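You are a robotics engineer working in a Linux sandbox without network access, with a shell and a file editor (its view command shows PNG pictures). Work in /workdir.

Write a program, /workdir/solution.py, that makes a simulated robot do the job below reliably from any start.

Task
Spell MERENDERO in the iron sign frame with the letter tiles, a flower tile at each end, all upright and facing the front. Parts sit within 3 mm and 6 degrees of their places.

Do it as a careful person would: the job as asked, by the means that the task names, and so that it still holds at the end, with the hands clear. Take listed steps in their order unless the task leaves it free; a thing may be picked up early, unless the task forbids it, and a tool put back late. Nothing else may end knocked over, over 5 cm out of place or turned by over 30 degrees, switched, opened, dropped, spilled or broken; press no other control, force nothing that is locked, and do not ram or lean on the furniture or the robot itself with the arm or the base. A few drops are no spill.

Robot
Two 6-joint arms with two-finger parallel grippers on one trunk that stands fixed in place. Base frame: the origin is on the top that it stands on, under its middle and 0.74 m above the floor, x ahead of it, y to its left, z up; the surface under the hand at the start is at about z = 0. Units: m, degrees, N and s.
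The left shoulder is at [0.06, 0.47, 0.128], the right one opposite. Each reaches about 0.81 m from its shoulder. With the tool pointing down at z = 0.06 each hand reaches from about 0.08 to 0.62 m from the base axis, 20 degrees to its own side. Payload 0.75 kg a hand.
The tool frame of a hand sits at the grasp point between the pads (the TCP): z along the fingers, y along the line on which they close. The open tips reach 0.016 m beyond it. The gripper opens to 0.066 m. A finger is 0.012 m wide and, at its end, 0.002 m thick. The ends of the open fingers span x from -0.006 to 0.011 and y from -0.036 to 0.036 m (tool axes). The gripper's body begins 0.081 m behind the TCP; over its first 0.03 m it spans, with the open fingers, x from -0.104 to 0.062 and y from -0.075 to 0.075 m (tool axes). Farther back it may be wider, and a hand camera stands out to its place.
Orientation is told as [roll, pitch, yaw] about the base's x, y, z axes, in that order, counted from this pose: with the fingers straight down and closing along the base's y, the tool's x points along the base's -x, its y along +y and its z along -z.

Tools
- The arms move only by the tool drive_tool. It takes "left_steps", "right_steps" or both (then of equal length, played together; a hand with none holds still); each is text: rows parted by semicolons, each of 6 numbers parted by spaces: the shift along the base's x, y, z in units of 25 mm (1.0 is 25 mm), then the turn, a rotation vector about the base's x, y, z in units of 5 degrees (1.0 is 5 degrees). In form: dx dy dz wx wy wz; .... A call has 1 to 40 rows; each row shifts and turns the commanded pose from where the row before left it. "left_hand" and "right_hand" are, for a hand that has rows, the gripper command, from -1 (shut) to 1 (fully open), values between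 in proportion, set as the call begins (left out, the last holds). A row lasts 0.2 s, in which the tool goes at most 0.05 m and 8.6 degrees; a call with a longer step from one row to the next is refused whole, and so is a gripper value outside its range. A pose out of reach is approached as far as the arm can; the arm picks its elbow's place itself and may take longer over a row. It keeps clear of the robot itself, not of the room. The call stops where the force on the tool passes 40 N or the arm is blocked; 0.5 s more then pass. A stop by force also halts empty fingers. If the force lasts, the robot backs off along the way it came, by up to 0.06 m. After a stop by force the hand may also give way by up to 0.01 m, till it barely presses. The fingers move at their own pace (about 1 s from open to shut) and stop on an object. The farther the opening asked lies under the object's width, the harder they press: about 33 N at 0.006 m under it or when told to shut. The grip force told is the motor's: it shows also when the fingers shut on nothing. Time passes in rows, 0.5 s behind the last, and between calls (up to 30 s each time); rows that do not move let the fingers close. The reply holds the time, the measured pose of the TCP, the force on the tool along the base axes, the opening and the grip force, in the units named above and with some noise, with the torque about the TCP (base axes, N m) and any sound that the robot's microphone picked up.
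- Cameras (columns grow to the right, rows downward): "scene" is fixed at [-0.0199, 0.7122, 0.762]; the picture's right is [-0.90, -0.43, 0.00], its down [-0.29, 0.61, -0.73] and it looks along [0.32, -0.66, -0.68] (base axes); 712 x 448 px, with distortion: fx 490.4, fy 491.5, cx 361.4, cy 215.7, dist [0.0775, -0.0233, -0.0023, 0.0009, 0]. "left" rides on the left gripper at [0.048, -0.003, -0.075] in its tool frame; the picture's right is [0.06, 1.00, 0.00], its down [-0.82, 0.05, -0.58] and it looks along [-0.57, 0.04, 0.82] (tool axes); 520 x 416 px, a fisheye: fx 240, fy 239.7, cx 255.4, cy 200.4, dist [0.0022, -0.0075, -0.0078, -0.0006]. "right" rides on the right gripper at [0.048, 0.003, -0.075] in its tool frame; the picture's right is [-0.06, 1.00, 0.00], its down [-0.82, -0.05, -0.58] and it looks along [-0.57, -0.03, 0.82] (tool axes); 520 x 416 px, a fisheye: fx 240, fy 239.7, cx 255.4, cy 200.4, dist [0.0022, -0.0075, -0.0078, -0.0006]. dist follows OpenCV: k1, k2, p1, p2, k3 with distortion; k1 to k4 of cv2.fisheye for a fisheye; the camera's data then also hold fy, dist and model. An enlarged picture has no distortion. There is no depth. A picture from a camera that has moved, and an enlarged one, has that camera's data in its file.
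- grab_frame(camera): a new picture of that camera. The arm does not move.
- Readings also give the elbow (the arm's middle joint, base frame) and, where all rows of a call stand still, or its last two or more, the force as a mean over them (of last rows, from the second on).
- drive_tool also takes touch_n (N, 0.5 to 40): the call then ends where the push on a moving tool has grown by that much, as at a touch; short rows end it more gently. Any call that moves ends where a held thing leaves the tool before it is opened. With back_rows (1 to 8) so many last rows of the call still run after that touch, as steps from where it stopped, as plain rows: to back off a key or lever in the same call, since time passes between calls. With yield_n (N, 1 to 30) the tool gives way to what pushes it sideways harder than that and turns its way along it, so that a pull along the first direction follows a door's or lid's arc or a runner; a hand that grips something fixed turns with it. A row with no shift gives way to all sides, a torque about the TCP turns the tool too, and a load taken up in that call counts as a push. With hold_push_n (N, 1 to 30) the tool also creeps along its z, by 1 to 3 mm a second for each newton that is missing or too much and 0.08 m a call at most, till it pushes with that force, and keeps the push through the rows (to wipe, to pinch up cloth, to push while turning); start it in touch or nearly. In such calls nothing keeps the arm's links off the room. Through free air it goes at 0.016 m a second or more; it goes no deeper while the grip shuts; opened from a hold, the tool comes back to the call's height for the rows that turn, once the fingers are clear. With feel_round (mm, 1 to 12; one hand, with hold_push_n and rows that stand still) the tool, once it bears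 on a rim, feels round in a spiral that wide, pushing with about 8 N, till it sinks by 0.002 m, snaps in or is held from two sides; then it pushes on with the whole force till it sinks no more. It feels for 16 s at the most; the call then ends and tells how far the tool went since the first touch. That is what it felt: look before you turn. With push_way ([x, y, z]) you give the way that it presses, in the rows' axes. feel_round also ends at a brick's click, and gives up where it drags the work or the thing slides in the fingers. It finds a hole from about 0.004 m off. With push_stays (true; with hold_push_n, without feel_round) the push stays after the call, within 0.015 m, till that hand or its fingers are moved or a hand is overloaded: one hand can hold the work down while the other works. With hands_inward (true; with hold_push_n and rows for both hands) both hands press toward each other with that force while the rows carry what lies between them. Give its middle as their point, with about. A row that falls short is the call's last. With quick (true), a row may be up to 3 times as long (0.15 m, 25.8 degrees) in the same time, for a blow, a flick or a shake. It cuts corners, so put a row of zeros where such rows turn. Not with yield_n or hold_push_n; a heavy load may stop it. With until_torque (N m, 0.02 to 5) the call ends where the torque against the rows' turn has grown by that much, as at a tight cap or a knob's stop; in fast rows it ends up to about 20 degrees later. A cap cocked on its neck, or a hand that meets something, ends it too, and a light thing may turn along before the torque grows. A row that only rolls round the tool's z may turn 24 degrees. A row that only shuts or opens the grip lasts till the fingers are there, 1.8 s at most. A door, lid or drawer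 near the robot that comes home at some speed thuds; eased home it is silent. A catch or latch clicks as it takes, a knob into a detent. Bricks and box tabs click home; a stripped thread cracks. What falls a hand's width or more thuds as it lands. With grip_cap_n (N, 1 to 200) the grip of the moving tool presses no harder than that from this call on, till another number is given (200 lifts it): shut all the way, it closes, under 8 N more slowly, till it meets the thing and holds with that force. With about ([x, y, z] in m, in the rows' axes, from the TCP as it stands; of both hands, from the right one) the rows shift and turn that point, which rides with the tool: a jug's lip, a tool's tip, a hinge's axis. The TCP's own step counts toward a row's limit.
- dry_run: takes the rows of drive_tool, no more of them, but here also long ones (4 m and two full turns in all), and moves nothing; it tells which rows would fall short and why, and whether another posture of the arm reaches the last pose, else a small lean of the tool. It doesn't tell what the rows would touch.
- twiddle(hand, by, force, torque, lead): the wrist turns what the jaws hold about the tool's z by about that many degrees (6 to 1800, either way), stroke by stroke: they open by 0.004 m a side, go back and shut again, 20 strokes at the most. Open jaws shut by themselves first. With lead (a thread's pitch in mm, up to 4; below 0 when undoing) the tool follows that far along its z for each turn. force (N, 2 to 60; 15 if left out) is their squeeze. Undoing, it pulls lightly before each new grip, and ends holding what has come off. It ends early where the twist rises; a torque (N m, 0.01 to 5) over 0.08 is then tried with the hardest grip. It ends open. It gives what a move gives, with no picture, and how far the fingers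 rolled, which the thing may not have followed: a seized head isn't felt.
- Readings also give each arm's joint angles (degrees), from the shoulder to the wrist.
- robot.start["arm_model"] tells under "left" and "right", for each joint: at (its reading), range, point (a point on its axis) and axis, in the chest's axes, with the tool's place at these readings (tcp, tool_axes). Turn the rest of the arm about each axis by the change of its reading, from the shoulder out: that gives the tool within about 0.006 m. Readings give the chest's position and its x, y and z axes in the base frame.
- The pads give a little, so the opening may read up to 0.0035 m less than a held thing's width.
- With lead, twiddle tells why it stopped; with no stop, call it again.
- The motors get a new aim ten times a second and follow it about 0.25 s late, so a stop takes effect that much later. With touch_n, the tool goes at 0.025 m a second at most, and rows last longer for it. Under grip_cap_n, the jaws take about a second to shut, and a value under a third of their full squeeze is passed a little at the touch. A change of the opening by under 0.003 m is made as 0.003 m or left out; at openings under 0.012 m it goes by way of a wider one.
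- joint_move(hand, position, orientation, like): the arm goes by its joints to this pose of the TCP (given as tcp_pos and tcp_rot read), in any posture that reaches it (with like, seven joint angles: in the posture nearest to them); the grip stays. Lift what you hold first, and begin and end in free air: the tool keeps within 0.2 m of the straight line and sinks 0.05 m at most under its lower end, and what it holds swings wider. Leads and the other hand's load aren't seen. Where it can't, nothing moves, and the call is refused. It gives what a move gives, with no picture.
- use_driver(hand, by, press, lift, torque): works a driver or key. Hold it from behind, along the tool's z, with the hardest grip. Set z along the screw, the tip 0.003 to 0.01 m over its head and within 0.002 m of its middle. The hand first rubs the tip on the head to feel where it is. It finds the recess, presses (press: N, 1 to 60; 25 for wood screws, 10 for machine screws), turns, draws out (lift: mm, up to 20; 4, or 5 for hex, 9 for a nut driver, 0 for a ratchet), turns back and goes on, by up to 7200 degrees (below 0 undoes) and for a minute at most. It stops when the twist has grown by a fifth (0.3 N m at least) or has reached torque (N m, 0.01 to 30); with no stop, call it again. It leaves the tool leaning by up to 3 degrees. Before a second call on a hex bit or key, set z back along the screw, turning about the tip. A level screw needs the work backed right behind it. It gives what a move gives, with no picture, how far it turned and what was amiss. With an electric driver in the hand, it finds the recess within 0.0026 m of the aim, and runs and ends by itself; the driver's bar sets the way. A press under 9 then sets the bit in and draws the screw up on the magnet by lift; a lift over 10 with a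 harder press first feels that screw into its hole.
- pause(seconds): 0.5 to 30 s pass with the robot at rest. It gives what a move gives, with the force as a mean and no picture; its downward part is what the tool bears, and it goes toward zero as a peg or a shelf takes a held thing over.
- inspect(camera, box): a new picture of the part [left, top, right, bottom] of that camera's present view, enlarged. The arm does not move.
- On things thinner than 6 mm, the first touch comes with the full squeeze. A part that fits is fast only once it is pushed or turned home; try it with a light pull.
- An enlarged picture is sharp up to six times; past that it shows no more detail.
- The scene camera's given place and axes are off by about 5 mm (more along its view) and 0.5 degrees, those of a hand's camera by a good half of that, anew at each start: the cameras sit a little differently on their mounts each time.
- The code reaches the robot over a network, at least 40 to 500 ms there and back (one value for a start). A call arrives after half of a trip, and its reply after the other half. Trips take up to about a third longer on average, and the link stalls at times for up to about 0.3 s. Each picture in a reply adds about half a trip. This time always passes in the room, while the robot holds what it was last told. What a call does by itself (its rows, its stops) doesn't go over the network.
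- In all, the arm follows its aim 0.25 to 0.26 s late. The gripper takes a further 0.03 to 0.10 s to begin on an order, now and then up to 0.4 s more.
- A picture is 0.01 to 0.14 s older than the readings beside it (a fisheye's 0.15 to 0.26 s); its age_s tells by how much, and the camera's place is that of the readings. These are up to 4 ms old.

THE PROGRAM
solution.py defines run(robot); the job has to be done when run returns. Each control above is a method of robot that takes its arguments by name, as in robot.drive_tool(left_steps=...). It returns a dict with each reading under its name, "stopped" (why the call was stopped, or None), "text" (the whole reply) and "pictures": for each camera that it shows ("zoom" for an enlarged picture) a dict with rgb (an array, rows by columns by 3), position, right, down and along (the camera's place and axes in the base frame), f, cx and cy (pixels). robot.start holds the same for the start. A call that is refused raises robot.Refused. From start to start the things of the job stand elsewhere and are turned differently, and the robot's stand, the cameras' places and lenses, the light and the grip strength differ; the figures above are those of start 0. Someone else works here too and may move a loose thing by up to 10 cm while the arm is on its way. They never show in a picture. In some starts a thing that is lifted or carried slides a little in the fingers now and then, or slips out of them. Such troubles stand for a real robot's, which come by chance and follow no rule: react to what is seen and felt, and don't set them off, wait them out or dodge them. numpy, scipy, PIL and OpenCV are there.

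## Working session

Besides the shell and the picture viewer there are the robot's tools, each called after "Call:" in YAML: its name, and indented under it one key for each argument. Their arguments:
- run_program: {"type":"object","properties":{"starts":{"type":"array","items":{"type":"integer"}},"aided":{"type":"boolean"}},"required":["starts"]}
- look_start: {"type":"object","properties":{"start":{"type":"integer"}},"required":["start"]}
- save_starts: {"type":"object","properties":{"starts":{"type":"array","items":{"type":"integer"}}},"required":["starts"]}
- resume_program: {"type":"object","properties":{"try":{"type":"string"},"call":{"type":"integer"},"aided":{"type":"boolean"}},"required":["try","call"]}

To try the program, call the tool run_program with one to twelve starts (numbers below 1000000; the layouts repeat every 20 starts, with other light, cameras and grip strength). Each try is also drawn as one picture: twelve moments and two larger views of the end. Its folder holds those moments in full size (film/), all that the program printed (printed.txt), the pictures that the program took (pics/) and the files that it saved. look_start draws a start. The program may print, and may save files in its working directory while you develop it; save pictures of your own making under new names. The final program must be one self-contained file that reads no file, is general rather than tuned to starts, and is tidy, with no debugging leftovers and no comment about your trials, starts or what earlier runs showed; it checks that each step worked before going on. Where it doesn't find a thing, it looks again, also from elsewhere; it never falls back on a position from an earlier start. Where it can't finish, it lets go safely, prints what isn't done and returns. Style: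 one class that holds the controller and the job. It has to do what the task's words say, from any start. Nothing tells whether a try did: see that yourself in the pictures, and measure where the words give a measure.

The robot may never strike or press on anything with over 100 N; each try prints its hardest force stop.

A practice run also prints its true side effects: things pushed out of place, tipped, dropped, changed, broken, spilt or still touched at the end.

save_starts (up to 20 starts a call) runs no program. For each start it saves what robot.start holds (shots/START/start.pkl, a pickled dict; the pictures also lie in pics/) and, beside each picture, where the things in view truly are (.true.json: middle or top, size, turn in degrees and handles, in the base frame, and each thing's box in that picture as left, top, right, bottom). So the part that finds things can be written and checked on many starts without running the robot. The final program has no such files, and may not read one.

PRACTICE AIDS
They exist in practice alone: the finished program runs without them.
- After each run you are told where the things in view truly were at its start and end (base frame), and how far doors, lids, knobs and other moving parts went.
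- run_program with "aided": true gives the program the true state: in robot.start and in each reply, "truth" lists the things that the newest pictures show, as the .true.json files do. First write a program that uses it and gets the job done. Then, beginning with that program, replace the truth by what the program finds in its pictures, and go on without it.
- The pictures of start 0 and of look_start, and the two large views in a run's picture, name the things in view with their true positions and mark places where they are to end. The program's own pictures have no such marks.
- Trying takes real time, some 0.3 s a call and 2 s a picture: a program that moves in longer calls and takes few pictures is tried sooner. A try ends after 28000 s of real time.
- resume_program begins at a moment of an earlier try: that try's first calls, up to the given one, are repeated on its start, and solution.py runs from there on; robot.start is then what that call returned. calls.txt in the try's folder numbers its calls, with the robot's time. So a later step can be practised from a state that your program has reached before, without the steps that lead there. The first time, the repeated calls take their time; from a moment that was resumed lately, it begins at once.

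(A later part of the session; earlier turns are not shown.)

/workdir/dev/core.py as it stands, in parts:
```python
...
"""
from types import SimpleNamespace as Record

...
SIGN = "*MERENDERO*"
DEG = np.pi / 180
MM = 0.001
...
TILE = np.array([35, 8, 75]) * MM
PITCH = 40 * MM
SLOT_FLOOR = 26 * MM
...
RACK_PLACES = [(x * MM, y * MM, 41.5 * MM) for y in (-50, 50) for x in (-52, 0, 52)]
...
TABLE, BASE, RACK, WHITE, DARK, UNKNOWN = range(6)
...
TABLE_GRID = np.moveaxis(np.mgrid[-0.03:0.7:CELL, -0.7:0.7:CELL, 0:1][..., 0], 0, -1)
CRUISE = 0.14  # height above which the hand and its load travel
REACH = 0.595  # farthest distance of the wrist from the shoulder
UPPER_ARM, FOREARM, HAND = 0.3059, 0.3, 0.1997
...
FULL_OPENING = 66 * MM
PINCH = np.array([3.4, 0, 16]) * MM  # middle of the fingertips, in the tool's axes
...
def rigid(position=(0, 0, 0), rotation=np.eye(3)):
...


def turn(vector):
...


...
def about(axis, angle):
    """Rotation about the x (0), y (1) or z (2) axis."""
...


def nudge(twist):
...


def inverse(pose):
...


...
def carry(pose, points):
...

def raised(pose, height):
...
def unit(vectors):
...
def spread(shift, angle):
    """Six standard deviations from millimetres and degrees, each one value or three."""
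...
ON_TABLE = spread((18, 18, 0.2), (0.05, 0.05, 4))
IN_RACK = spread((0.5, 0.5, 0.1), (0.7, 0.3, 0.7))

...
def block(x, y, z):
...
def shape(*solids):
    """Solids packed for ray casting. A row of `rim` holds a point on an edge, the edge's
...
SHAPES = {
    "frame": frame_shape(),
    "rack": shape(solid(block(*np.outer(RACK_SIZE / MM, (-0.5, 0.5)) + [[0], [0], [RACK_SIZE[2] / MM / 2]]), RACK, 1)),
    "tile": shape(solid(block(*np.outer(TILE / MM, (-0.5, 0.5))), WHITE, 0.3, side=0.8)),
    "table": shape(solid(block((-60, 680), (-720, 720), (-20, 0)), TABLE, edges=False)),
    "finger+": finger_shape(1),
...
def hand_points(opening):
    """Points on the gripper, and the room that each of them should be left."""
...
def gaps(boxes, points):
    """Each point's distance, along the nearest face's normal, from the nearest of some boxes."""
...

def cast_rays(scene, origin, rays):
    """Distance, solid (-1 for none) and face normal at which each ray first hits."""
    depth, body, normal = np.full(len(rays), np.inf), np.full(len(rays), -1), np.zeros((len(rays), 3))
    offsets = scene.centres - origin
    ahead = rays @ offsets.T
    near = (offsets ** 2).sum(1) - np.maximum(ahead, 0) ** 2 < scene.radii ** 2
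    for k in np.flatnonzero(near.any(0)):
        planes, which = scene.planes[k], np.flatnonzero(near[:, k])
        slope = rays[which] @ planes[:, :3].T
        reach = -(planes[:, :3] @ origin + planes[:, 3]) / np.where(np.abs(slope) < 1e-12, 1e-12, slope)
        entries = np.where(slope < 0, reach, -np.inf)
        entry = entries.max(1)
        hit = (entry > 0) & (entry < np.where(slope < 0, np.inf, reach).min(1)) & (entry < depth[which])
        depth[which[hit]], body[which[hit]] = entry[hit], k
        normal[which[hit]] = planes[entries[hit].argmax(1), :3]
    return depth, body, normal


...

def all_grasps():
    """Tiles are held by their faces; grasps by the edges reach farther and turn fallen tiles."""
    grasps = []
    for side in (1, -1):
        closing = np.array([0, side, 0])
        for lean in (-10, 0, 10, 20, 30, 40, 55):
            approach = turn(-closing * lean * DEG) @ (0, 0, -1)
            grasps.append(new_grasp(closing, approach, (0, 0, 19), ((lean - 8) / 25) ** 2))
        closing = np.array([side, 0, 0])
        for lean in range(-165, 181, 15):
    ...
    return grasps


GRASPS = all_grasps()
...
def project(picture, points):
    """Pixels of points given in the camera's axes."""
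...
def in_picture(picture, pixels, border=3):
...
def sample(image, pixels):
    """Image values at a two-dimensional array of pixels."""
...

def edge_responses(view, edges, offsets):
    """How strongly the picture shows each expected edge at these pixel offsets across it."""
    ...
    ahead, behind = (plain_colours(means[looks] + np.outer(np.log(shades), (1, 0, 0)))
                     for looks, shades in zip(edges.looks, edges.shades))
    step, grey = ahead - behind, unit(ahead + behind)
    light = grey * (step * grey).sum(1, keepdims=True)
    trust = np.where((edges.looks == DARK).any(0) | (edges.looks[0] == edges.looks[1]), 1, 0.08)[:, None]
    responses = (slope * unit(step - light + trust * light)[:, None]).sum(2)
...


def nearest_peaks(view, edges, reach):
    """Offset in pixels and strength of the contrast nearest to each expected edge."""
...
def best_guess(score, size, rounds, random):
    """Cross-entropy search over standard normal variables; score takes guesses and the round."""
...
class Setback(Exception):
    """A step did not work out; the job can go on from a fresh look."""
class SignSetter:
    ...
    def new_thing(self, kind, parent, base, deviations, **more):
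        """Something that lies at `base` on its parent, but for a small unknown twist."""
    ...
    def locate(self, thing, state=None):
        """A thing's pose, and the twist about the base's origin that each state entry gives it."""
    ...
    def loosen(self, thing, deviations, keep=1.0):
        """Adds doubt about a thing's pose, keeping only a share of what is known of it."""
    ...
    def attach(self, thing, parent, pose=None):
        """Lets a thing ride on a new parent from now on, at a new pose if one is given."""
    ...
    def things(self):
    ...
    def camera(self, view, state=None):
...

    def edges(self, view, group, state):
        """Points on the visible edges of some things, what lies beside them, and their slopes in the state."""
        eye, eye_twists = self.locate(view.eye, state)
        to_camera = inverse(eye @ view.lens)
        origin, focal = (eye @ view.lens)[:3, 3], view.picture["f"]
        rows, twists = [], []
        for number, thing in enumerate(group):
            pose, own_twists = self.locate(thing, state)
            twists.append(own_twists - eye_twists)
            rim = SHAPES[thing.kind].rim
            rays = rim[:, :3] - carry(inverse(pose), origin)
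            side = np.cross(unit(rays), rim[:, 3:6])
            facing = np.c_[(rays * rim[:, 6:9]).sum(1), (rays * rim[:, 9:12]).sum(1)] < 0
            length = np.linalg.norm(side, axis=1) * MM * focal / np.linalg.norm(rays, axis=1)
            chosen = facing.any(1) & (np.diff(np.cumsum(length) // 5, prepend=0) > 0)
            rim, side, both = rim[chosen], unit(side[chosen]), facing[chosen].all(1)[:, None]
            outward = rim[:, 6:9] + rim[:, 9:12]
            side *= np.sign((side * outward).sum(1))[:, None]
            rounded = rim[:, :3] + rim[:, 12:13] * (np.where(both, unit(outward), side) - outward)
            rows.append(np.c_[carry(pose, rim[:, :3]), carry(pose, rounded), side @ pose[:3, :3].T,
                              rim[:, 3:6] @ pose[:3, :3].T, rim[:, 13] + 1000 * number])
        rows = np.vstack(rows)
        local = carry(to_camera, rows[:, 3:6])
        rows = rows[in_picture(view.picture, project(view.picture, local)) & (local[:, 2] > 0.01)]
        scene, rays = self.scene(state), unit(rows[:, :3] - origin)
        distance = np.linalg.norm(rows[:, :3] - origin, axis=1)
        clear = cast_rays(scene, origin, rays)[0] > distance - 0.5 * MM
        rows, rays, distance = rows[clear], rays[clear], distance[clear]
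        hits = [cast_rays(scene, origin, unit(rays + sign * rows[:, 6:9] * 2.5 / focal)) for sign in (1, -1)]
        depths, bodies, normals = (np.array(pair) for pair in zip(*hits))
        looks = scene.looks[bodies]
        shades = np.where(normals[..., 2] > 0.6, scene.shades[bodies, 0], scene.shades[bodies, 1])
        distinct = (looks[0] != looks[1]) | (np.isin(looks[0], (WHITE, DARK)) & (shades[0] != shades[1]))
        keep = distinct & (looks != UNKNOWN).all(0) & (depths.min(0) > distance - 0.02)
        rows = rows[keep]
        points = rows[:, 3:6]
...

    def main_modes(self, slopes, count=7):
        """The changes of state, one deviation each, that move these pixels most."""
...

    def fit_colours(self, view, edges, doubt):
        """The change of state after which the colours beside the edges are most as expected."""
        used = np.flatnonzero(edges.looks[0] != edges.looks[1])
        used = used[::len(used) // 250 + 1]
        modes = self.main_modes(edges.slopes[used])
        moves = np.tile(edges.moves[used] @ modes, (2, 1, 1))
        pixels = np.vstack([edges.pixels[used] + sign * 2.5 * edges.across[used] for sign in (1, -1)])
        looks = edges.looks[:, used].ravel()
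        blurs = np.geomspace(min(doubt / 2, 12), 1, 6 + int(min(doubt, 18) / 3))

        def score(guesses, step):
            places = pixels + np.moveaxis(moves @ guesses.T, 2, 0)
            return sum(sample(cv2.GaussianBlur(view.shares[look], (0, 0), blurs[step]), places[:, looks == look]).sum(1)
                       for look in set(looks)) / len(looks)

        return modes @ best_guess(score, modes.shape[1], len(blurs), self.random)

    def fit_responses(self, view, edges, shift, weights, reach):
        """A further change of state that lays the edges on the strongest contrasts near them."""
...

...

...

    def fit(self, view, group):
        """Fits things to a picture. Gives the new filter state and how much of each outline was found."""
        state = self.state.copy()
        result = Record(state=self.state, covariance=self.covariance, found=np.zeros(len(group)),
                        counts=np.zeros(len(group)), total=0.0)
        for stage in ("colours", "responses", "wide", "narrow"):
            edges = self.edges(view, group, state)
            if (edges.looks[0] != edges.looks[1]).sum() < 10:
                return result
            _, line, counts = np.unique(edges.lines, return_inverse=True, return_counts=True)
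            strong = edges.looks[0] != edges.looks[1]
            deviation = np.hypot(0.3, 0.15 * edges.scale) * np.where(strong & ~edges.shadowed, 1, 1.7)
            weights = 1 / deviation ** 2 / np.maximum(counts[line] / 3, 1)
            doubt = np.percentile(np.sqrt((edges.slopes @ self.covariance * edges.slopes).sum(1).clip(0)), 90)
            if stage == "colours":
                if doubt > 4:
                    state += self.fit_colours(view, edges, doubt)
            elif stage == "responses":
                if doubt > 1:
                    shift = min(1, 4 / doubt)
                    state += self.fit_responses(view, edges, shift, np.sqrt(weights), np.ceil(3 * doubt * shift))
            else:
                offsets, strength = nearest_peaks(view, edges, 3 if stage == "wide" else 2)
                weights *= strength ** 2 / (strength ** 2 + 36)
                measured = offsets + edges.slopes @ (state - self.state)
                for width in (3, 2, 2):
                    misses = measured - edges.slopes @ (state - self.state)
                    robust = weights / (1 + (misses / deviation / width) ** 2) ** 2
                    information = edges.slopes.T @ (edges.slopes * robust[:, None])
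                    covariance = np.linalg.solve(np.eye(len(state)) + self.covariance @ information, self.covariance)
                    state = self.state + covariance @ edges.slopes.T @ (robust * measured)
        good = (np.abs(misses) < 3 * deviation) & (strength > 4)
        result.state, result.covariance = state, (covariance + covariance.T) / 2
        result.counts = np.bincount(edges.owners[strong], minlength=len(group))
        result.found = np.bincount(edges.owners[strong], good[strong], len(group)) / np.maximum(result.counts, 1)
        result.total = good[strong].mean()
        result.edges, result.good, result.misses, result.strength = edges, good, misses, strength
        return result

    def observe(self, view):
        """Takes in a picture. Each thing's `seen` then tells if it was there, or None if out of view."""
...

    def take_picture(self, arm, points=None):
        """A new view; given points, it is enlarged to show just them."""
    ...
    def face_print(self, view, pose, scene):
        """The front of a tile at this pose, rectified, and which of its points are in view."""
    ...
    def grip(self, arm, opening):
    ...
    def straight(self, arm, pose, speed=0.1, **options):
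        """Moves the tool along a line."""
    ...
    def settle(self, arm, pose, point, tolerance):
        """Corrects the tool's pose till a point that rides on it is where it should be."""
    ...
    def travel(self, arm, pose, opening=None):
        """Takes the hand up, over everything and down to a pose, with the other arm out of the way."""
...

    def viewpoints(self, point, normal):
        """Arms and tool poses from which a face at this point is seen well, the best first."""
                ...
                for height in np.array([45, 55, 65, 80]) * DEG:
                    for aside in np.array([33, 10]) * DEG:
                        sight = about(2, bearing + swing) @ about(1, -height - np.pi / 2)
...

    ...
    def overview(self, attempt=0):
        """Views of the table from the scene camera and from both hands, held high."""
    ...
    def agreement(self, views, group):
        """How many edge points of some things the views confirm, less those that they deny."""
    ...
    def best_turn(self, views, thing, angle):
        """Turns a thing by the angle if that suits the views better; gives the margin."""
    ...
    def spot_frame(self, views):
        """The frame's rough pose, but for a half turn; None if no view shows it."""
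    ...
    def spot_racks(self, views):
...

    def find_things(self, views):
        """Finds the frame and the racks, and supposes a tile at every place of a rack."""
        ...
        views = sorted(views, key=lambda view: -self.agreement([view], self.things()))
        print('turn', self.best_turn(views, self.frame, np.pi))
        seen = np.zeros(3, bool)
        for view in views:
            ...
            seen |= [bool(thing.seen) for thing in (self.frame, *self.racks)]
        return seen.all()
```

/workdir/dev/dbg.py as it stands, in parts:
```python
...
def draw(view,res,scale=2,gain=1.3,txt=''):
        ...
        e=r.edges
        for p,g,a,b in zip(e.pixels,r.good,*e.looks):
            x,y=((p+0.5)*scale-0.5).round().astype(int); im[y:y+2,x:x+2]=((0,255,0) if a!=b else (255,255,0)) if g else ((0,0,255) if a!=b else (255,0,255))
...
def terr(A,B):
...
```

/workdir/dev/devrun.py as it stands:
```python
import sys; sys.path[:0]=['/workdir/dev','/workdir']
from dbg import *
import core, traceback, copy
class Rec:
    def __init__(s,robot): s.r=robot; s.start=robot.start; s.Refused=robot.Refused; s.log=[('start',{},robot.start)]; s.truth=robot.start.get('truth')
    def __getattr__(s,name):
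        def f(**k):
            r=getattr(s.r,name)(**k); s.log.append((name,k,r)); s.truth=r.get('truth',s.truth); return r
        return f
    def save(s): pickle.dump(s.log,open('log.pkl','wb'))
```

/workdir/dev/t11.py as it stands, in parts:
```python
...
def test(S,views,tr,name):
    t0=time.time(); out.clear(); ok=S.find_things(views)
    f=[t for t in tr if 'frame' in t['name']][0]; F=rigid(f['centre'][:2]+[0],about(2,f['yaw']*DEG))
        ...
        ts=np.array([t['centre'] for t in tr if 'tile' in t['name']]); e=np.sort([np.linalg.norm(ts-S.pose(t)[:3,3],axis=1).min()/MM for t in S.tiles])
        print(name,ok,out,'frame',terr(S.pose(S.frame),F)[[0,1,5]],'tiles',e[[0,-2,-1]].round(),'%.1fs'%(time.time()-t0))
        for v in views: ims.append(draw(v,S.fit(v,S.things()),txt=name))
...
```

```bash
cd /workdir/dev; python3 - <<'E'
s=open('core.py').read()
a=s.index('    def edges(self'); b=s.index('    def main_modes')
s=s[:a]+'''    def edges(self, view, group, state):
        """Points on the visible edges of some things, what lies beside them, and their slopes in the state."""
        eye, eye_twists = self.locate(view.eye, state)
        to_camera, origin = inverse(eye @ view.lens), (eye @ view.lens)[:3, 3]
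        placed = [self.locate(thing, state) for thing in group]
        edges = joined([rim_points(thing.kind, pose, origin, view.picture["f"], owner)
                        for owner, (thing, (pose, _)) in enumerate(zip(group, placed))])
        local = carry(to_camera, edges.points)
        edges.pixels = project(view.picture, local)
        edges = subset(edges, in_picture(view.picture, edges.pixels) & (local[:, 2] > 0.01))
        scene = self.scene(state)
        edges = subset(edges, cast_rays(scene, origin, edges.rays)[0] > edges.distances - 0.5 * MM)

        hits = [cast_rays(scene, origin, unit(edges.rays + edges.sides * offset / view.picture["f"]))
                for offset in (2.5, -2.5)]
        depths, bodies, normals = (np.stack(pair, 1) for pair in zip(*hits))
        edges.looks = scene.looks[bodies]
        edges.shades = np.where(normals[..., 2] > 0.6, scene.shades[bodies, 0], scene.shades[bodies, 1])
        edges.strong = edges.looks[:, 0] != edges.looks[:, 1]
        shaded = np.isin(edges.looks[:, 0], (WHITE, DARK)) & (edges.shades[:, 0] != edges.shades[:, 1])
        edges = subset(edges, (edges.strong | shaded) & (edges.looks != UNKNOWN).all(1)
                       & (depths.min(1) > edges.distances - 0.02))

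        steps = np.stack([project(view.picture, carry(to_camera, edges.points + 1e-5 * axis)) - edges.pixels
                          for axis in np.eye(3)], 2) / 1e-5
        across = unit((steps @ edges.directions[..., None])[..., 0])[:, ::-1] * (1, -1)
        edges.across = across * np.sign((across * (steps @ edges.sides[..., None])[..., 0]).sum(1))[:, None]
        twists = np.array([own - eye_twists for _, own in placed])
        edges.moves = np.dstack([steps, np.cross(edges.points[:, None], steps)]) @ twists[edges.owners]
        edges.slopes = (edges.across[..., None] * edges.moves).sum(1)
        edges.doubts = np.sqrt(np.abs((edges.slopes @ self.covariance * edges.slopes).sum(1)))
        edges.scales = view.picture["f"] / edges.distances * MM
        return subset(edges, ~edges.repeated | (edges.doubts < 6 * edges.scales))

'''+s[b:]
s=s.replace('''def cast_rays(''','''def rim_points(kind, pose, origin, focal, owner):
    """Points, five pixels apart, on the edges that a shape turns toward a camera."""
    rim = SHAPES[kind].rim
    rays = rim[:, :3] - carry(inverse(pose), origin)
    distances = np.linalg.norm(rays, axis=1)
    sides = np.cross(unit(rays), rim[:, 3:6])
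    facing = np.c_[(rays * rim[:, 6:9]).sum(1), (rays * rim[:, 9:12]).sum(1)] < 0
    lengths = np.linalg.norm(sides, axis=1) * MM * focal / distances
    outward = rim[:, 6:9] + rim[:, 9:12]
    sides = unit(sides) * np.sign((sides * outward).sum(1))[:, None]
    points = rim[:, :3] + rim[:, 12:13] * (np.where(facing.all(1)[:, None], unit(outward), sides) - outward)
    crosswise = (kind == "frame") & (np.abs(rim[:, 3]) < 0.5)
    rotation = pose[:3, :3].T
    edges = Record(points=carry(pose, points), rays=unit(rays) @ rotation, distances=distances,
                   sides=sides @ rotation, directions=rim[:, 3:6] @ rotation, owners=np.full(len(rim), owner),
                   lines=rim[:, 13].astype(int) + 1000 * owner, ends=crosswise & (np.abs(rim[:, 0]) > 0.23),
                   repeated=crosswise & (np.abs(rim[:, 0]) < 0.21))
    return subset(edges, facing.any(1) & (np.diff(np.cumsum(lengths) // 5, prepend=0) > 0))


def subset(columns, chosen):
    return Record(**{name: column[chosen] for name, column in vars(columns).items()})


def joined(parts):
    return Record(**{name: np.concatenate([vars(part)[name] for part in parts]) for name in vars(parts[0])})


def cast_rays(''')
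s=s.replace("zip(edges.looks, edges.shades))","zip(edges.looks.T, edges.shades.T))")
s=s.replace("np.where((edges.looks == DARK).any(0) | (edges.looks[0] == edges.looks[1]), 1, 0.08)","np.where((edges.looks == DARK).any(1) | ~edges.strong, 1, 0.08)")
a=s.index('    def fit_colours'); b=s.index('    def fit_responses')
s=s[:a]+'''    def fit_colours(self, view, edges, doubt):
        """The change of state after which the colours beside the edges are most as expected."""
        usual = np.cumsum(edges.strong) % (edges.strong.sum() // 200 + 1) == 0
        edges = subset(edges, edges.strong & (usual | edges.ends))
        modes = self.main_modes(edges.slopes)
        moves = np.tile(edges.moves @ modes, (2, 1, 1))
        pixels = np.vstack([edges.pixels + offset * edges.across for offset in (2.5, -2.5)])
        looks = edges.looks.T.ravel()
        blurs = np.geomspace(min(doubt / 2, 12), 1, 6 + int(min(doubt, 18) / 3))

        def score(guesses, step):
            places = pixels + np.moveaxis(moves @ guesses.T, 2, 0)
            return sum(sample(cv2.GaussianBlur(view.shares[look], (0, 0), blurs[step]), places[:, looks == look]).sum(1)
                       for look in set(looks)) / len(looks)

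        return modes @ best_guess(score, modes.shape[1], len(blurs), self.random)

'''+s[b:]
a=s.index('    def fit(self'); b=s.index('    def observe')
s=s[:a]+'''    def fit(self, view, group):
        """Fits things to a picture. Gives the new filter state and how much of each outline was found."""
        state = self.state.copy()
        result = Record(state=self.state, covariance=self.covariance, found=np.zeros(len(group)),
                        counts=np.zeros(len(group)), total=0.0)
        for stage in ("colours", "responses", "wide", "narrow"):
            edges = self.edges(view, group, state)
            if edges.strong.sum() < 10:
                return result
            _, line, counts = np.unique(edges.lines, return_inverse=True, return_counts=True)
            telling = edges.strong & (edges.points[:, 2] > 1.5 * MM)  # shadows blur a thing's foot
            deviation = np.hypot(0.3, 0.15 * edges.scales) * np.where(telling, 1, 1.7)
            weights = 1 / deviation ** 2 / np.maximum(counts[line] / 3, 1)
            doubt = np.percentile(edges.doubts, 95)
            if stage == "colours":
                if doubt > 4:
                    state += self.fit_colours(view, edges, doubt)
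            elif stage == "responses":
                if doubt > 1:
                    shift = min(1, 4 / doubt)
                    state += self.fit_responses(view, edges, shift, np.sqrt(weights), np.ceil(3 * doubt * shift))
            else:
                offsets, strength = nearest_peaks(view, edges, 3 if stage == "wide" else 2)
                weights *= strength ** 2 / (strength ** 2 + 36)
                measured = offsets + edges.slopes @ (state - self.state)
                for width in (3, 2, 2):
                    misses = measured - edges.slopes @ (state - self.state)
                    robust = weights / (1 + (misses / deviation / width) ** 2) ** 2
                    information = edges.slopes.T @ (edges.slopes * robust[:, None])
                    covariance = np.linalg.solve(np.eye(len(state)) + self.covariance @ information, self.covariance)
                    state = self.state + covariance @ edges.slopes.T @ (robust * measured)
        good = (np.abs(misses) < 3.5 * deviation) & (strength > 4)
        result.state, result.covariance, result.total = state, (covariance + covariance.T) / 2, good[edges.strong].mean()
        result.counts = np.bincount(edges.owners[telling], minlength=len(group))
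        result.found = np.bincount(edges.owners[telling], good[telling], len(group)) / np.maximum(result.counts, 1)
        ends = telling & edges.ends
        if ends.sum() >= 6:
            owner = edges.owners[ends][0]
            result.found[owner] = min(result.found[owner], good[ends].mean() + 0.15)
        result.edges, result.good, result.misses, result.strength = edges, good, misses, strength
        return result

'''+s[b:]
s=s.replace("        print('turn', self.best_turn(views, self.frame, np.pi))\n","")
s=s.replace("        return seen.all()","        print('turn', self.best_turn(views, self.frame, np.pi))\n        return seen.all()")
open('core.py','w').write(s)
s=open('dbg.py').read(); s=s.replace("*e.looks)","*e.looks.T)"); open('dbg.py','w').write(s)
E
python3 t11.py
```

```text
0 False [0.34, 0.92, 0.82]
1 True [0.88, 0.94, 0.75, 169.5, 87.5, 111.0, 0.0, 101.0, 45.5] frame [  -8.07   19.49 -179.97] tiles [ 9. 13. 45.] 4.1s
2 True [0.56, 0.97, 0.89, 115.0, 85.5, 11.0, 111.0, 101.0, 3.5] frame [ -0.3   -2.76 178.98] tiles [ 1.  4. 55.] 4.0s
3 True [0.89, 0.82, 0.7, 66.0, 99.5, 11.0, 101.0, 10.0, 4.0] frame [  1.6    3.6  179.59] tiles [ 3.  5. 47.] 3.6s
4 True [0.94, 0.96, 0.83, 205.0, 86.5, 111.0, 101.0, 11.0, 2.0] frame [ -0.05   1.66 179.43] tiles [ 1.  4. 52.] 4.3s
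5 True [0.81, 0.97, 0.83, 87.0, 83.5, 101.0, 11.0, 11.0, 33.5] frame [ 1.44 -0.81 -0.81] tiles [ 2.  5. 51.] 4.1s
6 True [0.9, 0.95, 0.82, 155.5, 102.0, 111.0, 111.0, 11.0, 32.5] frame [   1.77    2.36 -179.86] tiles [ 3.  8. 50.] 4.3s
7 True [0.87, 0.98, 0.92, 138.0, 123.0, 101.0, 11.0, 111.0, 69.0] frame [ 1.82 -3.11  0.21] tiles [ 2.  6. 54.] 4.5s
8 True [0.91, 0.95, 0.88, 194.5, 115.5, 111.0, 101.0, 10.0, 44.5] frame [  2.5   13.61 179.18] tiles [ 4.  6. 55.] 4.7s
9 True [0.91, 0.8, 0.79, 183.0, 59.5, 111.0, 11.0, 1.0, 82.0] frame [-0.34  4.36 -0.29] tiles [ 3.  5. 49.] 4.5s
10 True [0.89, 0.98, 0.74, 207.0, 77.5, 111.0, 101.0, 10.0, 75.5] frame [  1.47  12.91 179.93] tiles [ 1.  4. 51.] 4.6s
11 True [0.89, 0.95, 0.94, 92.0, 163.5, 101.0, 11.0, 101.0, 64.0] frame [-0.21 -0.81 -0.01] tiles [ 1.  4. 52.] 4.5s
12 True [0.87, 0.84, 0.84, 99.5, 87.0, 11.0, 101.0, 110.0, 2.5] frame [-1.4  10.71  0.19] tiles [ 7.  9. 49.] 4.3s
13 True [0.91, 0.98, 0.9, 132.5, 159.5, 111.0, 11.0, 1.0, 97.5] frame [  1.39  14.93 179.93] tiles [ 3.  5. 54.] 5.1s
14 True [0.66, 0.93, 0.91, 89.0, 125.5, 101.0, 10.0, 100.0, 37.5] frame [   1.45    9.42 -179.22] tiles [ 1.  3. 53.] 4.3s
15 True [0.97, 0.93, 0.91, 97.0, 216.0, 111.0, 111.0, 101.0, 19.5] frame [-4.45  8.44  0.37] tiles [10. 11. 48.] 4.5s
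16 True [0.93, 0.93, 0.92, 114.0, 118.5, 111.0, 101.0, 11.0, 97.0] frame [-1.86  0.21  0.65] tiles [ 2.  3. 52.] 4.7s
17 True [0.9, 0.94, 0.93, 161.5, 114.5, 101.0, 111.0, 11.0, 55.0] frame [ 1.16  2.73 -0.7 ] tiles [ 1.  7. 53.] 4.4s
18 True [0.88, 1.0, 0.86, 157.5, 91.5, 111.0, 11.0, 100.0, 83.12] frame [   3.02   10.82 -179.97] tiles [ 2.  4. 54.] 3.9s
19 True [0.88, 0.92, 0.92, 128.5, 152.0, 11.0, 101.0, 101.0, 56.5] frame [4.89 2.4  0.14] tiles [ 2.  8. 57.] 4.6s
o0 True [0.87, 0.93, 0.89, 67.5, 156.5, 111.0, 101.0, 111.0, 29.72] frame [ 2.89 -1.23 -0.32] tiles [ 4.  5. 49.] 4.5s
o1 True [0.89, 0.91, 0.84, 161.5, 122.0, 11.0, 110.0, 110.0, 137.4] frame [-12.81  13.64 179.82] tiles [ 9. 13. 55.] 4.8s
o2 True [0.82, 0.95, 0.8, 109.5, 80.5, 11.0, 101.0, 10.0, 35.65] frame [-72.81  -3.26 178.21] tiles [ 2. 51. 51.] 4.7s
o3 True [0.89, 0.84, 0.81, 124.0, 110.0, 111.0, 110.0, 110.0, 62.91] frame [34.24 -2.17  0.14] tiles [ 2.  5. 54.] 4.4s
o4 True [0.97, 0.89, 0.84, 201.5, 119.5, 11.0, 111.0, 111.0, 28.0] frame [-0.38 -2.78 -0.27] tiles [ 3.  3. 54.] 4.9s
o6 True [0.9, 0.89, 0.83, 128.5, 109.0, 101.0, 111.0, 111.0, 115.5] frame [ 5.9   5.85 -0.31] tiles [ 6. 10. 47.] 4.8s
```

```bash
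cd /workdir/dev; python3 - <<'E'
s=open('core.py').read()
a=s.index('    def fit_colours'); b=s.index('    def fit_responses')
s=s[:a]+'''    def fit_colours(self, view, edges, doubt):
        """The change of state that brings the points beside the edges into areas of their colours."""
        usual = np.cumsum(edges.strong) % (edges.strong.sum() // 250 + 1) == 0
        edges = subset(edges, edges.strong & (usual | edges.ends))
        modes = self.main_modes(edges.slopes, 14)
        moves = np.tile(edges.moves @ modes, (2, 1, 1))
        pixels = np.vstack([edges.pixels + offset * edges.across for offset in (2.5, -2.5)])
        looks = edges.looks.T.ravel()
        fields = {look: distance_field(view.shares.argmax(0) == look) for look in set(looks)}
        guesses = self.random.normal(size=(24, modes.shape[1])) * np.linspace(0, 1.5, 24)[:, None]
        for width in np.geomspace(doubt, 2, 16):
            places = pixels + np.moveaxis(moves @ guesses.T, 2, 0)
            found = np.zeros((*places.shape[:2], 3))
            for look, field in fields.items():
                found[:, looks == look] = sample(field, places[:, looks == look])
            misses = np.maximum(found[..., 0] + 1.5, 0) * in_picture(view.picture, places)
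            slopes = np.einsum("gpi,pim->gpm", found[..., 1:], moves)
            weighted = slopes * (np.where(misses > 0, 0.05, 0) / (1 + (misses / width) ** 2) ** 2)[..., None]
            normal = np.swapaxes(weighted, 1, 2) @ slopes + 1.5 * np.eye(modes.shape[1])
            guesses -= np.linalg.solve(normal, ((weighted * misses[..., None]).sum(1) + guesses)[..., None])[..., 0]
        costs = np.where(in_picture(view.picture, places), np.minimum(misses / 3, 1), 0.5).mean(1)
        return modes @ guesses[(costs + 0.002 * (guesses ** 2).sum(1)).argmin()]

'''+s[b:]
s=s.replace('''def edge_responses(''','''def distance_field(area):
    """Each pixel's distance from an area, negative within it, and the slopes of that distance."""
    outside, inside = (cv2.distanceTransform(mask.astype(np.uint8), cv2.DIST_L2, 5) for mask in (~area, area))
    distance = cv2.GaussianBlur(np.clip(outside - inside, -200, 200), (0, 0), 1)
    return np.dstack([distance, *np.gradient(distance)[::-1]])


def edge_responses(''')
a=s.index('    def find_things')
s=s[:a]+'''    def find_racks(self, views):
        """Finds both racks, and supposes a tile at every place of them."""
        poses = self.spot_racks(views)
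        self.racks = [self.new_thing("rack", None, pose, ON_TABLE) for pose in poses]
        self.tiles = [self.new_thing("tile", rack, rigid(place), IN_RACK, letter=None, scores=None)
                      for rack in self.racks for place in RACK_PLACES]
        for rack in self.racks:
            print('turn', self.best_turn(views, rack, np.pi / 2))
        confirmed = np.zeros(len(poses), bool)
        for view in sorted(views, key=lambda view: -self.agreement([view], self.things())):
            self.observe(view)
            print('',sum(10**k*bool(t.seen) for k,t in enumerate((self.racks))))
            confirmed |= [bool(rack.seen) for rack in self.racks]
        return confirmed.sum() == 2
'''
open('core.py','w').write(s)
s=open('t11.py').read()
s=s.replace("ok=S.find_things(views)","""ok=S.find_racks(views); fp=S.spot_frame(views)
    if fp is not None:
        S.frame=S.new_thing('frame',None,fp,ON_TABLE); out.append(S.best_turn(views,S.frame,np.pi))
        for v in sorted(views,key=lambda v:-S.agreement([v],[S.frame])): S.observe(v); out.append(S.frame.seen)""").replace("print(name,ok,out,'frame'","print(name,ok,*out,'frame'")
open('t11.py','w').write(s)
E
python3 t11.py
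```

```text
0 True [0.93, 0.82, 120.5, 78.0, 11.0, 1.0, 10.0, 0.34]
1 True 0.94 0.75 164.0 94.0 1.0 1.0 10.0 0.89 14.500000000000021 True True True frame [-7.42  1.6   0.19] tiles [ 6.  7. 53.] 4.6s
2 True 0.97 0.89 109.0 89.5 1.0 11.0 10.0 0.61 5.5 True True True frame [ 0.6   0.03 -0.29] tiles [ 1.  5. 56.] 4.4s
3 True 0.82 0.7 65.5 98.0 10.0 1.0 1.0 0.89 37.49999999999999 True True None frame [-4.05  3.73 -0.59] tiles [ 5.  5. 48.] 4.2s
4 True 0.96 0.83 194.5 90.5 11.0 1.0 10.0 0.95 15.500000000000028 True True True frame [-3.86  0.66 -0.51] tiles [ 2.  5. 54.] 4.6s
5 True 0.97 0.83 89.5 85.5 10.0 1.0 1.0 0.84 26.060714285714297 True True True frame [ 2.31 -2.01 -1.21] tiles [ 1.  6. 52.] 4.7s
6 True 0.95 0.82 153.0 100.0 11.0 10.0 1.0 0.88 9.085714285714317 True True True frame [  2.74   5.33 179.81] tiles [ 4. 11. 48.] 4.9s
7 True 0.99 0.92 155.0 118.0 11.0 1.0 10.0 0.85 71.5 True True True frame [ 1.15 -2.11  0.48] tiles [ 1.  5. 53.] 4.8s
8 True 0.95 0.88 198.0 105.5 1.0 11.0 10.0 0.9 69.60000000000001 True True True frame [ 1.46  3.28 -0.45] tiles [ 3.  4. 54.] 4.9s
9 True 0.8 0.79 178.5 69.5 11.0 1.0 0.0 0.89 39.49999999999997 True True True frame [-0.43  5.04 -0.41] tiles [ 4.  5. 49.] 4.8s
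10 True 0.98 0.74 209.0 82.0 11.0 1.0 10.0 0.88 13.599999999999994 True True True frame [-0.56  6.7  -0.01] tiles [ 5.  8. 51.] 5.0s
11 True 0.95 0.94 104.0 119.5 11.0 10.0 1.0 0.88 41.0 True True True frame [2.11 0.33 0.  ] tiles [ 3.  5. 52.] 4.9s
12 True 0.84 0.84 111.0 65.5 11.0 1.0 10.0 0.87 54.74999999999999 True False True frame [-3.25  4.17 -0.19] tiles [ 6.  6. 48.] 4.7s
13 True 0.98 0.9 126.5 137.5 11.0 1.0 10.0 0.9 76.50000000000006 True True True frame [ 2.37  1.86 -0.14] tiles [ 1.  4. 54.] 5.1s
14 True 0.93 0.91 85.5 124.0 10.0 10.0 1.0 0.69 78.5 True True None frame [ 1.72 -0.47  0.52] tiles [ 1.  3. 53.] 4.6s
15 True 0.93 0.91 95.0 196.5 11.0 11.0 10.0 0.97 57.0 True True True frame [-4.55  7.49  0.37] tiles [ 9. 10. 49.] 5.1s
16 True 0.93 0.92 106.0 114.0 11.0 1.0 10.0 0.93 74.0 True True True frame [-2.29  1.04  0.42] tiles [ 1.  2. 52.] 5.4s
17 True 0.94 0.93 151.0 108.0 11.0 10.0 1.0 0.89 139.65714285714284 True True True frame [-1.33  2.08 -0.74] tiles [ 2.  7. 51.] 4.8s
18 True 1.0 0.86 161.0 92.0 1.0 11.0 10.0 0.89 62.550000000000004 True True None frame [ 2.46 -2.23 -0.16] tiles [ 2.  4. 53.] 4.5s
19 True 0.92 0.92 123.5 155.5 11.0 1.0 10.0 0.89 55.0 True True True frame [2.37 3.54 0.65] tiles [ 1.  8. 54.] 5.1s
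o0 True 0.93 0.89 69.0 167.5 11.0 10.0 11.0 0.91 13.2714285714286 True True True frame [ 2.05 -1.7  -0.31] tiles [ 3.  4. 49.] 5.1s
o1 True 0.91 0.84 160.0 123.0 1.0 11.0 11.0 0.89 79.25 True True True frame [-9.19  2.14 -0.38] tiles [ 9. 13. 56.] 4.7s
o2 True 0.95 0.8 102.0 105.5 11.0 0.0 11.0 0.83 32.8 True True True frame [-7.56  1.7  -0.58] tiles [ 7.  9. 45.] 4.8s
o3 True 0.84 0.81 121.5 106.5 11.0 1.0 11.0 0.88 61.5 True True True frame [-2.29 -2.03 -0.21] tiles [ 2.  4. 53.] 4.9s
o4 True 0.89 0.84 191.0 109.0 11.0 11.0 11.0 0.98 46.999999999999986 True True True frame [ 0.72 -2.07 -0.25] tiles [ 2.  3. 53.] 5.0s
o6 True 0.89 0.83 133.5 97.5 11.0 10.0 11.0 0.89 24.85714285714286 True True True frame [ 2.55  6.58 -0.21] tiles [ 5. 10. 47.] 5.2s
```

```bash
cd /workdir/dev; python3 - <<'E'
s=open('core.py').read()
s=s.replace("def viewpoints(self, point, normal):","def viewpoints(self, point, normal, asides=(33, 10)):").replace("np.array([33, 10]) * DEG","np.array(asides) * DEG")
s=s.replace('''def all_grasps():''','''def seat(slot, lift=0.0):
    """A tile's pose in a slot, in the frame's axes."""
    return rigid(((slot - (len(SIGN) - 1) / 2) * PITCH, 0, SLOT_FLOOR + TILE[2] / 2 + lift))


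def all_grasps():''')
s+='''
    def find_frame(self, views):
        """Spots the frame, then goes close to tell its open front from its back."""
        pose = self.spot_frame(views)
        if pose is None:
            return False
        if self.frame is None:
            self.frame = self.new_thing("frame", None, pose, ON_TABLE)
        self.attach(self.frame, None, pose)
        self.loosen(self.frame, ON_TABLE, 0.0)
        middle = carry(pose, (0, 0, 0.05))
        options = [self.viewpoints(middle, pose[:3, :3] @ (0, 0.45 * side, 0.89), [8])[:12:4] for side in (1, -1)]
        for arm, viewpoint in [option for pair in zip_longest(*options) for option in pair if option]:
            self.travel(arm, viewpoint, FULL_OPENING)
            views = [self.take_picture(arm), self.take_picture(arm, middle + [(-0.06, -0.06, 0), (0.06, 0.06, 0)])]
            margin = self.best_turn(views, self.frame, np.pi)
            print('margin', margin)
            if margin > 30 and self.observe(views[0]) and self.frame.seen:
                self.observe(views[1])
                return True
        return False

    # ------------------------------------------------------------ planning

    def holds(self, pose, boxes, lift, ajar=False, by_edges=True):
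        """Cost of each arm and grasp that can hold a tile at this pose and lift it so far."""
        costs = {}
        for number, grasp in enumerate(GRASPS):
            tool = pose @ grasp.tool
            if tool[2, 2] < -0.45 and (by_edges or grasp.by_faces):
                strains = [max(self.strain(arm, tool), self.strain(arm, raised(tool, lift))) for arm in self.arms]
                if min(strains) < np.inf:
                    points, room = hand_points(grasp.width + AJAR if ajar else grasp.opening)
                    if (gaps(boxes, carry(tool, points)) > room + 0.5 * MM).all():
                        costs.update({(side, number): grasp.cost + strain
                                      for side, strain in enumerate(strains) if strain < np.inf})
        return costs

    def slot_holds(self, slot, boxes):
        """For each arm and grasp that can set a tile in a slot: the cost, and how high it lets go."""
        found = {}
        for lift in np.array([1, 9, 17, 24]) * MM:
            pose = self.pose(self.frame) @ seat(slot, lift)
            for key, cost in self.holds(pose, boxes, HOVER - lift, ajar=True).items():
                found.setdefault(key, Record(cost=cost + lift / 0.01, slot=slot, lift=lift))
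        return found

    def free_spots(self, boxes):
        """A few places on the table that are clear and that both arms reach."""
        cells = TABLE_GRID[::3, ::3].reshape(-1, 3)
        span = np.max([np.linalg.norm((cells - arm.shoulder)[:, :2], axis=1) for arm in self.arms], axis=0)
        room = gaps([part[:-1] for part in boxes], cells + (0, 0, 0.01))
        merit = np.minimum(room, 0.09) - 0.6 * np.maximum(span - 0.52, 0) - 0.02 * span - (room < 0.04) - (cells[:, 0] < 0.1)
        spots = []
        for _ in range(3):
            spots.append(cells[merit.argmax()])
            merit[np.linalg.norm(cells - spots[-1], axis=1) < 0.1] = -np.inf
        return spots

    def plan(self, tile, slot):
        """The arm, the grasp and the goal for a tile's next move: its slot, or a rest on the way there."""
        boxes = self.boxes(without=tile)
        here, goals = self.holds(self.pose(tile), boxes, 0.03), self.slot_holds(slot, boxes)
        rests = []
        for tips in ([0], [np.pi / 2, -np.pi / 2], [], []):
            if not goals or not here or set(here) & set(goals):
                break
            for rank, spot in enumerate(self.free_spots(boxes)):
                for tip in tips:
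                    for yaw in np.arange(0, 360, 30) * DEG:
                        pose = rigid(spot + (0, 0, TILE[1 if tip else 2] / 2), about(2, yaw) @ about(0, tip))
                        rests.append((pose, rank / 2, self.holds(pose, boxes, 0.03)))
            onward = {key: goal.cost for key, goal in goals.items()}
            for pose, penalty, costs in rests:
                after = min([costs[key] + onward[key] for key in costs if key in onward], default=np.inf)
                for key, cost in costs.items():
                    total = cost + after + penalty + 10
                    if total < (goals[key].cost if key in goals else np.inf):
                        goals[key] = Record(cost=total, slot=None, pose=pose)
        if not set(here) & set(goals):
            raise Setback("no way is found to bring a tile to its slot")
        side, number = min(set(here) & set(goals), key=lambda key: here[key] + goals[key].cost)
        return self.arms[side], GRASPS[number], goals[side, number]

    # ------------------------------------------------------------ handling tiles

    def pick(self, arm, tile, grasp):
        self.travel(arm, raised(self.pose(tile) @ grasp.tool, 0.045), grasp.opening)
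        self.look(arm)
        if not tile.seen:
            raise Setback("a tile is not where it was")
        self.straight(arm, self.pose(tile) @ grasp.tool)
        self.look(arm)
        self.settle(arm, self.pose(tile) @ grasp.tool, PINCH, MM)
        self.grip(arm, 0)
        if abs(arm.width - grasp.width + MM) > 3.5 * MM:
            raise Setback("the fingers missed a tile")
        held = inverse(self.pose(arm.tool)) @ self.pose(tile)
        closing = grasp.tool[:3, 1]
        held[:3, :3] = turn(np.cross(held[:3, :3] @ closing, (0, 1, 0))) @ held[:3, :3]
        held[1, 3] = 0
        self.attach(tile, arm.tool, self.pose(arm.tool) @ held)
        squeezed = np.abs(closing)
        self.loosen(tile, spread(0.5, 0.8), np.r_[1 - squeezed, squeezed])
        arm.held, arm.grasp = tile, grasp
        self.straight(arm, raised(self.pose(arm.tool), 0.025), free=False)

    def carrying(self, arm, pose):
        """The tool's pose that puts the held tile at this pose."""
        return pose @ inverse(self.pose(arm.held)) @ self.pose(arm.tool)

    def check_load(self, arm):
        """Looks at the held tile, which may have slid in the fingers."""
        squeezed = np.abs(arm.grasp.tool[:3, 1])
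        self.loosen(arm.held, spread(1 - 0.8 * squeezed, 0.3 + 1.5 * squeezed))
        view = self.look(arm)
        print('load', arm.held.seen, arm.width)
        return view

    def let_go(self, arm, parent, pose, deviations, opening):
        tile = arm.held
        self.grip(arm, opening)
        arm.held = None
        self.attach(tile, parent, pose)
        self.loosen(tile, deviations, 0.0)
        self.straight(arm, raised(self.pose(arm.tool), 0.05))

    def put_down(self, arm, pose):
        """Rests the held tile on the table."""
        tile = arm.held
        self.travel(arm, self.carrying(arm, raised(pose, 0.03)))
        self.check_load(arm)
        self.straight(arm, self.carrying(arm, raised(pose, 0.008)))
        self.settle(arm, self.carrying(arm, raised(pose, 0.008)), PINCH, 2 * MM)
        self.straight(arm, self.carrying(arm, raised(pose, -2.5 * MM)), 0.03, free=False)
        print('down', (self.pose(tile)[:3, 3] - pose[:3, 3]) / MM)
        pose = rigid(np.r_[self.pose(tile)[:2, 3], pose[2, 3]], pose[:3, :3])
        level = np.abs(pose[2, :3])
        self.let_go(arm, None, pose, spread(1.5 - 1.4 * level, 0.2 + 1.5 * level), arm.grasp.opening)
        self.look(arm)

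    def insert(self, arm, slot, release):
        """Lowers the held tile into a slot and lets it go."""
        tile = arm.held

        def goal(lift, forward=0.0):
            return self.carrying(arm, self.pose(self.frame) @ rigid((0, -forward, 0)) @ seat(slot, lift))

        def offset():
            return carry(inverse(self.pose(self.frame) @ seat(slot)) @ self.pose(tile), FOOT) - FOOT

        self.travel(arm, goal(0.09, LEAD_IN))
        self.loosen(self.frame, spread((1, 1, 0), (0, 0, 0.2)))
        self.check_load(arm)
        self.straight(arm, goal(HOVER, LEAD_IN))
        for _ in range(3):
            self.look(arm, carry(self.pose(tile), [(x, y, z) for x in (-0.03, 0.03) for y in (-0.03, 0.03) for z in (-0.09, 0.03)]))
            print('hover', offset() / MM, tile.seen, self.frame.seen)
            before = offset()
            self.settle(arm, goal(HOVER, LEAD_IN), carry(inverse(self.pose(arm.tool)) @ self.pose(tile), FOOT), 0.7 * MM)
            if np.linalg.norm(offset() - before) < 1.5 * MM:
                break
        print('go', offset() / MM)
        self.straight(arm, goal(0.032, LEAD_IN / 2), 0.03, free=False)
        print('in', offset() / MM)
        if offset()[2] > 0.038:
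            raise Setback("blocked")
        self.straight(arm, goal(release), 0.04, free=False)
        print('seat', offset() / MM)
        self.let_go(arm, self.frame, self.pose(self.frame) @ seat(slot), IN_SLOT, arm.grasp.width + AJAR)
        self.look(arm)
        print('seated', tile.seen)
'''
s=s.replace("from types","from itertools import zip_longest\nfrom types")
s=s.replace("REACH = 0.595","""HOVER = 52 * MM  # lift, from its seat, at which a tile is just clear of the slot's mouth
LEAD_IN = 1.3 * MM  # the mouth is bevelled at the front only, so tiles enter this far forward
AJAR = 10 * MM  # how much the fingers open to leave a tile among its neighbours
REACH = 0.595""")
s=s.replace("PITCH = 40","FOOT = np.array([0, 0, -TILE[2] / 2])\nPITCH = 40")
s=s.replace("IN_RACK = ","IN_SLOT = spread((0.5, 0.5, 0.3), (0.8, 0.3, 0.8))\nIN_RACK = ")
open('core.py','w').write(s)
E
cat >> devrun.py <<'E'
class Dbg(SignSetter):
    n=0
    def fit(s,view,group):
        s.res=super().fit(view,group); s.res.group=group; return s.res
    def observe(s,view):
        d={k:v for k,v in vars(s).items() if k not in('robot','res')}
        pickle.dump((d,view.picture,view.eye,view.lens,view.table,getattr(s.robot,'truth',None)),open('snap%03d.pkl'%s.n,'wb'))
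        super().observe(view); r=s.res
        txt='%d c%d '%(s.n,len(s.robot.log)-1)+' '.join('%s%.1f'%(t.kind[0],f) for t,f,c in zip(r.group,r.found,r.counts) if c>=10)+' X'*sum(t.seen is False for t in s.things())
        cv2.imwrite('ov%03d.jpg'%s.n,draw(view,r,txt=txt)); s.n+=1
        return view
E
cat > ../solution.py <<'E'
import sys; sys.path.insert(0,'/workdir/dev')
from devrun import *
def run(robot):
    R=Rec(robot); S=Dbg(R); P=[]
    try:
        V=S.overview(); print(S.find_racks(V),S.find_frame(V))
        f=[t for t in R.truth if 'frame' in t['name']][0]; print(terr(S.pose(S.frame),rigid(f['centre'][:2]+[0],about(2,f['yaw']*DEG))))
        for rack in S.racks:
            M=S.pose(rack)
            if M[1,0]>0: 
                S.attach(rack,None,M@nudge((0,0,0,0,0,np.pi))); M=S.pose(rack)
            arm,vp=S.viewpoints(carry(M,(0,0,.045)),-M[:3,1])[0]; S.travel(arm,vp); S.look(arm)
            ts=[t for t in S.tiles if t.parent is rack]
            v=S.look(arm,carry(M,block((-.07,.07),(-.05,.05),(.015,.08))))
            print([t.seen for t in ts])
            for t in ts: P.append(S.face_print(v,S.pose(t),S.scene()))
            S.tiles=[t for t in S.tiles if t.parent is not rack or t.seen]
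        pickle.dump(P,open('faces.pkl','wb'))
        for slot,t in zip((2,3,8),S.tiles[:3]):
            while t.parent is not S.frame:
                arm,g,goal=S.plan(t,slot); print(arm.name,[i for i,x in enumerate(GRASPS) if x is g],goal.cost,goal.slot,len(R.log))
                S.pick(arm,t,g)
                if goal.slot is None: S.put_down(arm,goal.pose)
                else: S.insert(arm,slot,goal.lift)
    except Exception: traceback.print_exc(file=sys.stdout)
    finally: R.save()
E
```

```text
(no output)
```

Call:
run_program:
  starts: [7]
  aided: true

```text
start 7: the program ran to its end; ended at 118 s after 84 calls; force stops 0; side effects: sign tile is still touched; picture: runs/008_start7/film.png
truly, at the start (base frame, m): iron sign frame middle [0.285, -0.077, 0.036], turned -80.0 degrees; flower tile middle [0.36, 0.275, 0.042], turned -90.0 degrees; letter tile middle [0.26, -0.363, 0.042], turned -90.0 degrees; letter tile middle [0.26, 0.223, 0.042], turned -90.0 degrees; letter tile middle [0.36, 0.327, 0.042], turned -90.0 degrees; letter tile middle [0.36, -0.415, 0.042], turned -90.0 degrees; letter tile middle [0.26, 0.327, 0.042], turned -90.0 degrees; letter tile middle [0.26, -0.467, 0.042], turned -90.0 degrees; letter tile middle [0.26, -0.415, 0.042], turned -90.0 degrees; letter tile middle [0.36, -0.363, 0.042], turned -90.0 degrees; letter tile middle [0.26, 0.275, 0.042], turned -90.0 degrees; flower tile middle [0.36, 0.223, 0.042], turned -90.0 degrees
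truly, at the end (base frame, m): iron sign frame middle [0.285, -0.077, 0.036], turned -80.0 degrees; flower tile middle [0.36, 0.275, 0.042], turned -90.0 degrees; letter tile middle [0.26, -0.363, 0.042], turned -90.0 degrees; letter tile middle [0.307, -0.2, 0.107], turned -80.0 degrees; letter tile middle [0.36, 0.327, 0.042], turned -90.0 degrees; letter tile middle [0.36, -0.415, 0.042], turned -90.0 degrees; letter tile middle [0.264, 0.042, 0.066], turned -80.0 degrees; letter tile middle [0.26, -0.467, 0.042], turned -90.0 degrees; letter tile middle [0.26, -0.415, 0.042], turned -90.0 degrees; letter tile middle [0.36, -0.363, 0.042], turned -90.0 degrees; letter tile middle [0.271, 0.002, 0.066], turned -80.0 degrees; flower tile middle [0.36, 0.223, 0.042], turned -90.0 degrees
rack 0.9685817114665883
rack 0.9533983183720343
turn 124.5
turn 130.0
 11
 1
 11
frame 0.8509293373705994
margin 53.000000000000014
True True
[ 1.01 -0.2   0.06  0.02 -0.01  0.31]
[True, True, True, True, True, True]
[True, True, True, True, True, False]
left [2] 0.12224757907391007 2 20
load True 0.0066
hover [ 0.62 -1.43 51.95] True True
go [ 0.62 -1.43 51.95]
in [ 0.13 -0.11 31.76]
seat [-0.46 -0.19  3.65]
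seated True
left [2] 0.12075912676589895 3 38
load True 0.0066
hover [-0.99 -3.08 51.87] True True
hover [ 0.78 -0.14 52.75] True True
go [ 0.2  -1.22 51.98]
in [-1.59  0.27 29.94]
seat [-1.06 -0.45  3.53]
seated True
left [6] 3.8956770508474774 8 61
load True 0.0066
hover [ 0.41 -3.95 52.4 ] True True
hover [-0.8  -1.73 53.57] True True
hover [-0.44 -2.44 51.97] True True
go [ 0.54 -1.39 51.44]
in [ 4.66 -0.53 45.48]
Traceback (most recent call last):
  File "solution.py", line 24, in run
    else: S.insert(arm,slot,goal.lift)
          ~~~~~~~~^^^^^^^^^^^^^^^^^^^^
  File "/workdir/dev/core.py", line 1232, in insert
    raise Setback("blocked")
core.Setback: blocked
```

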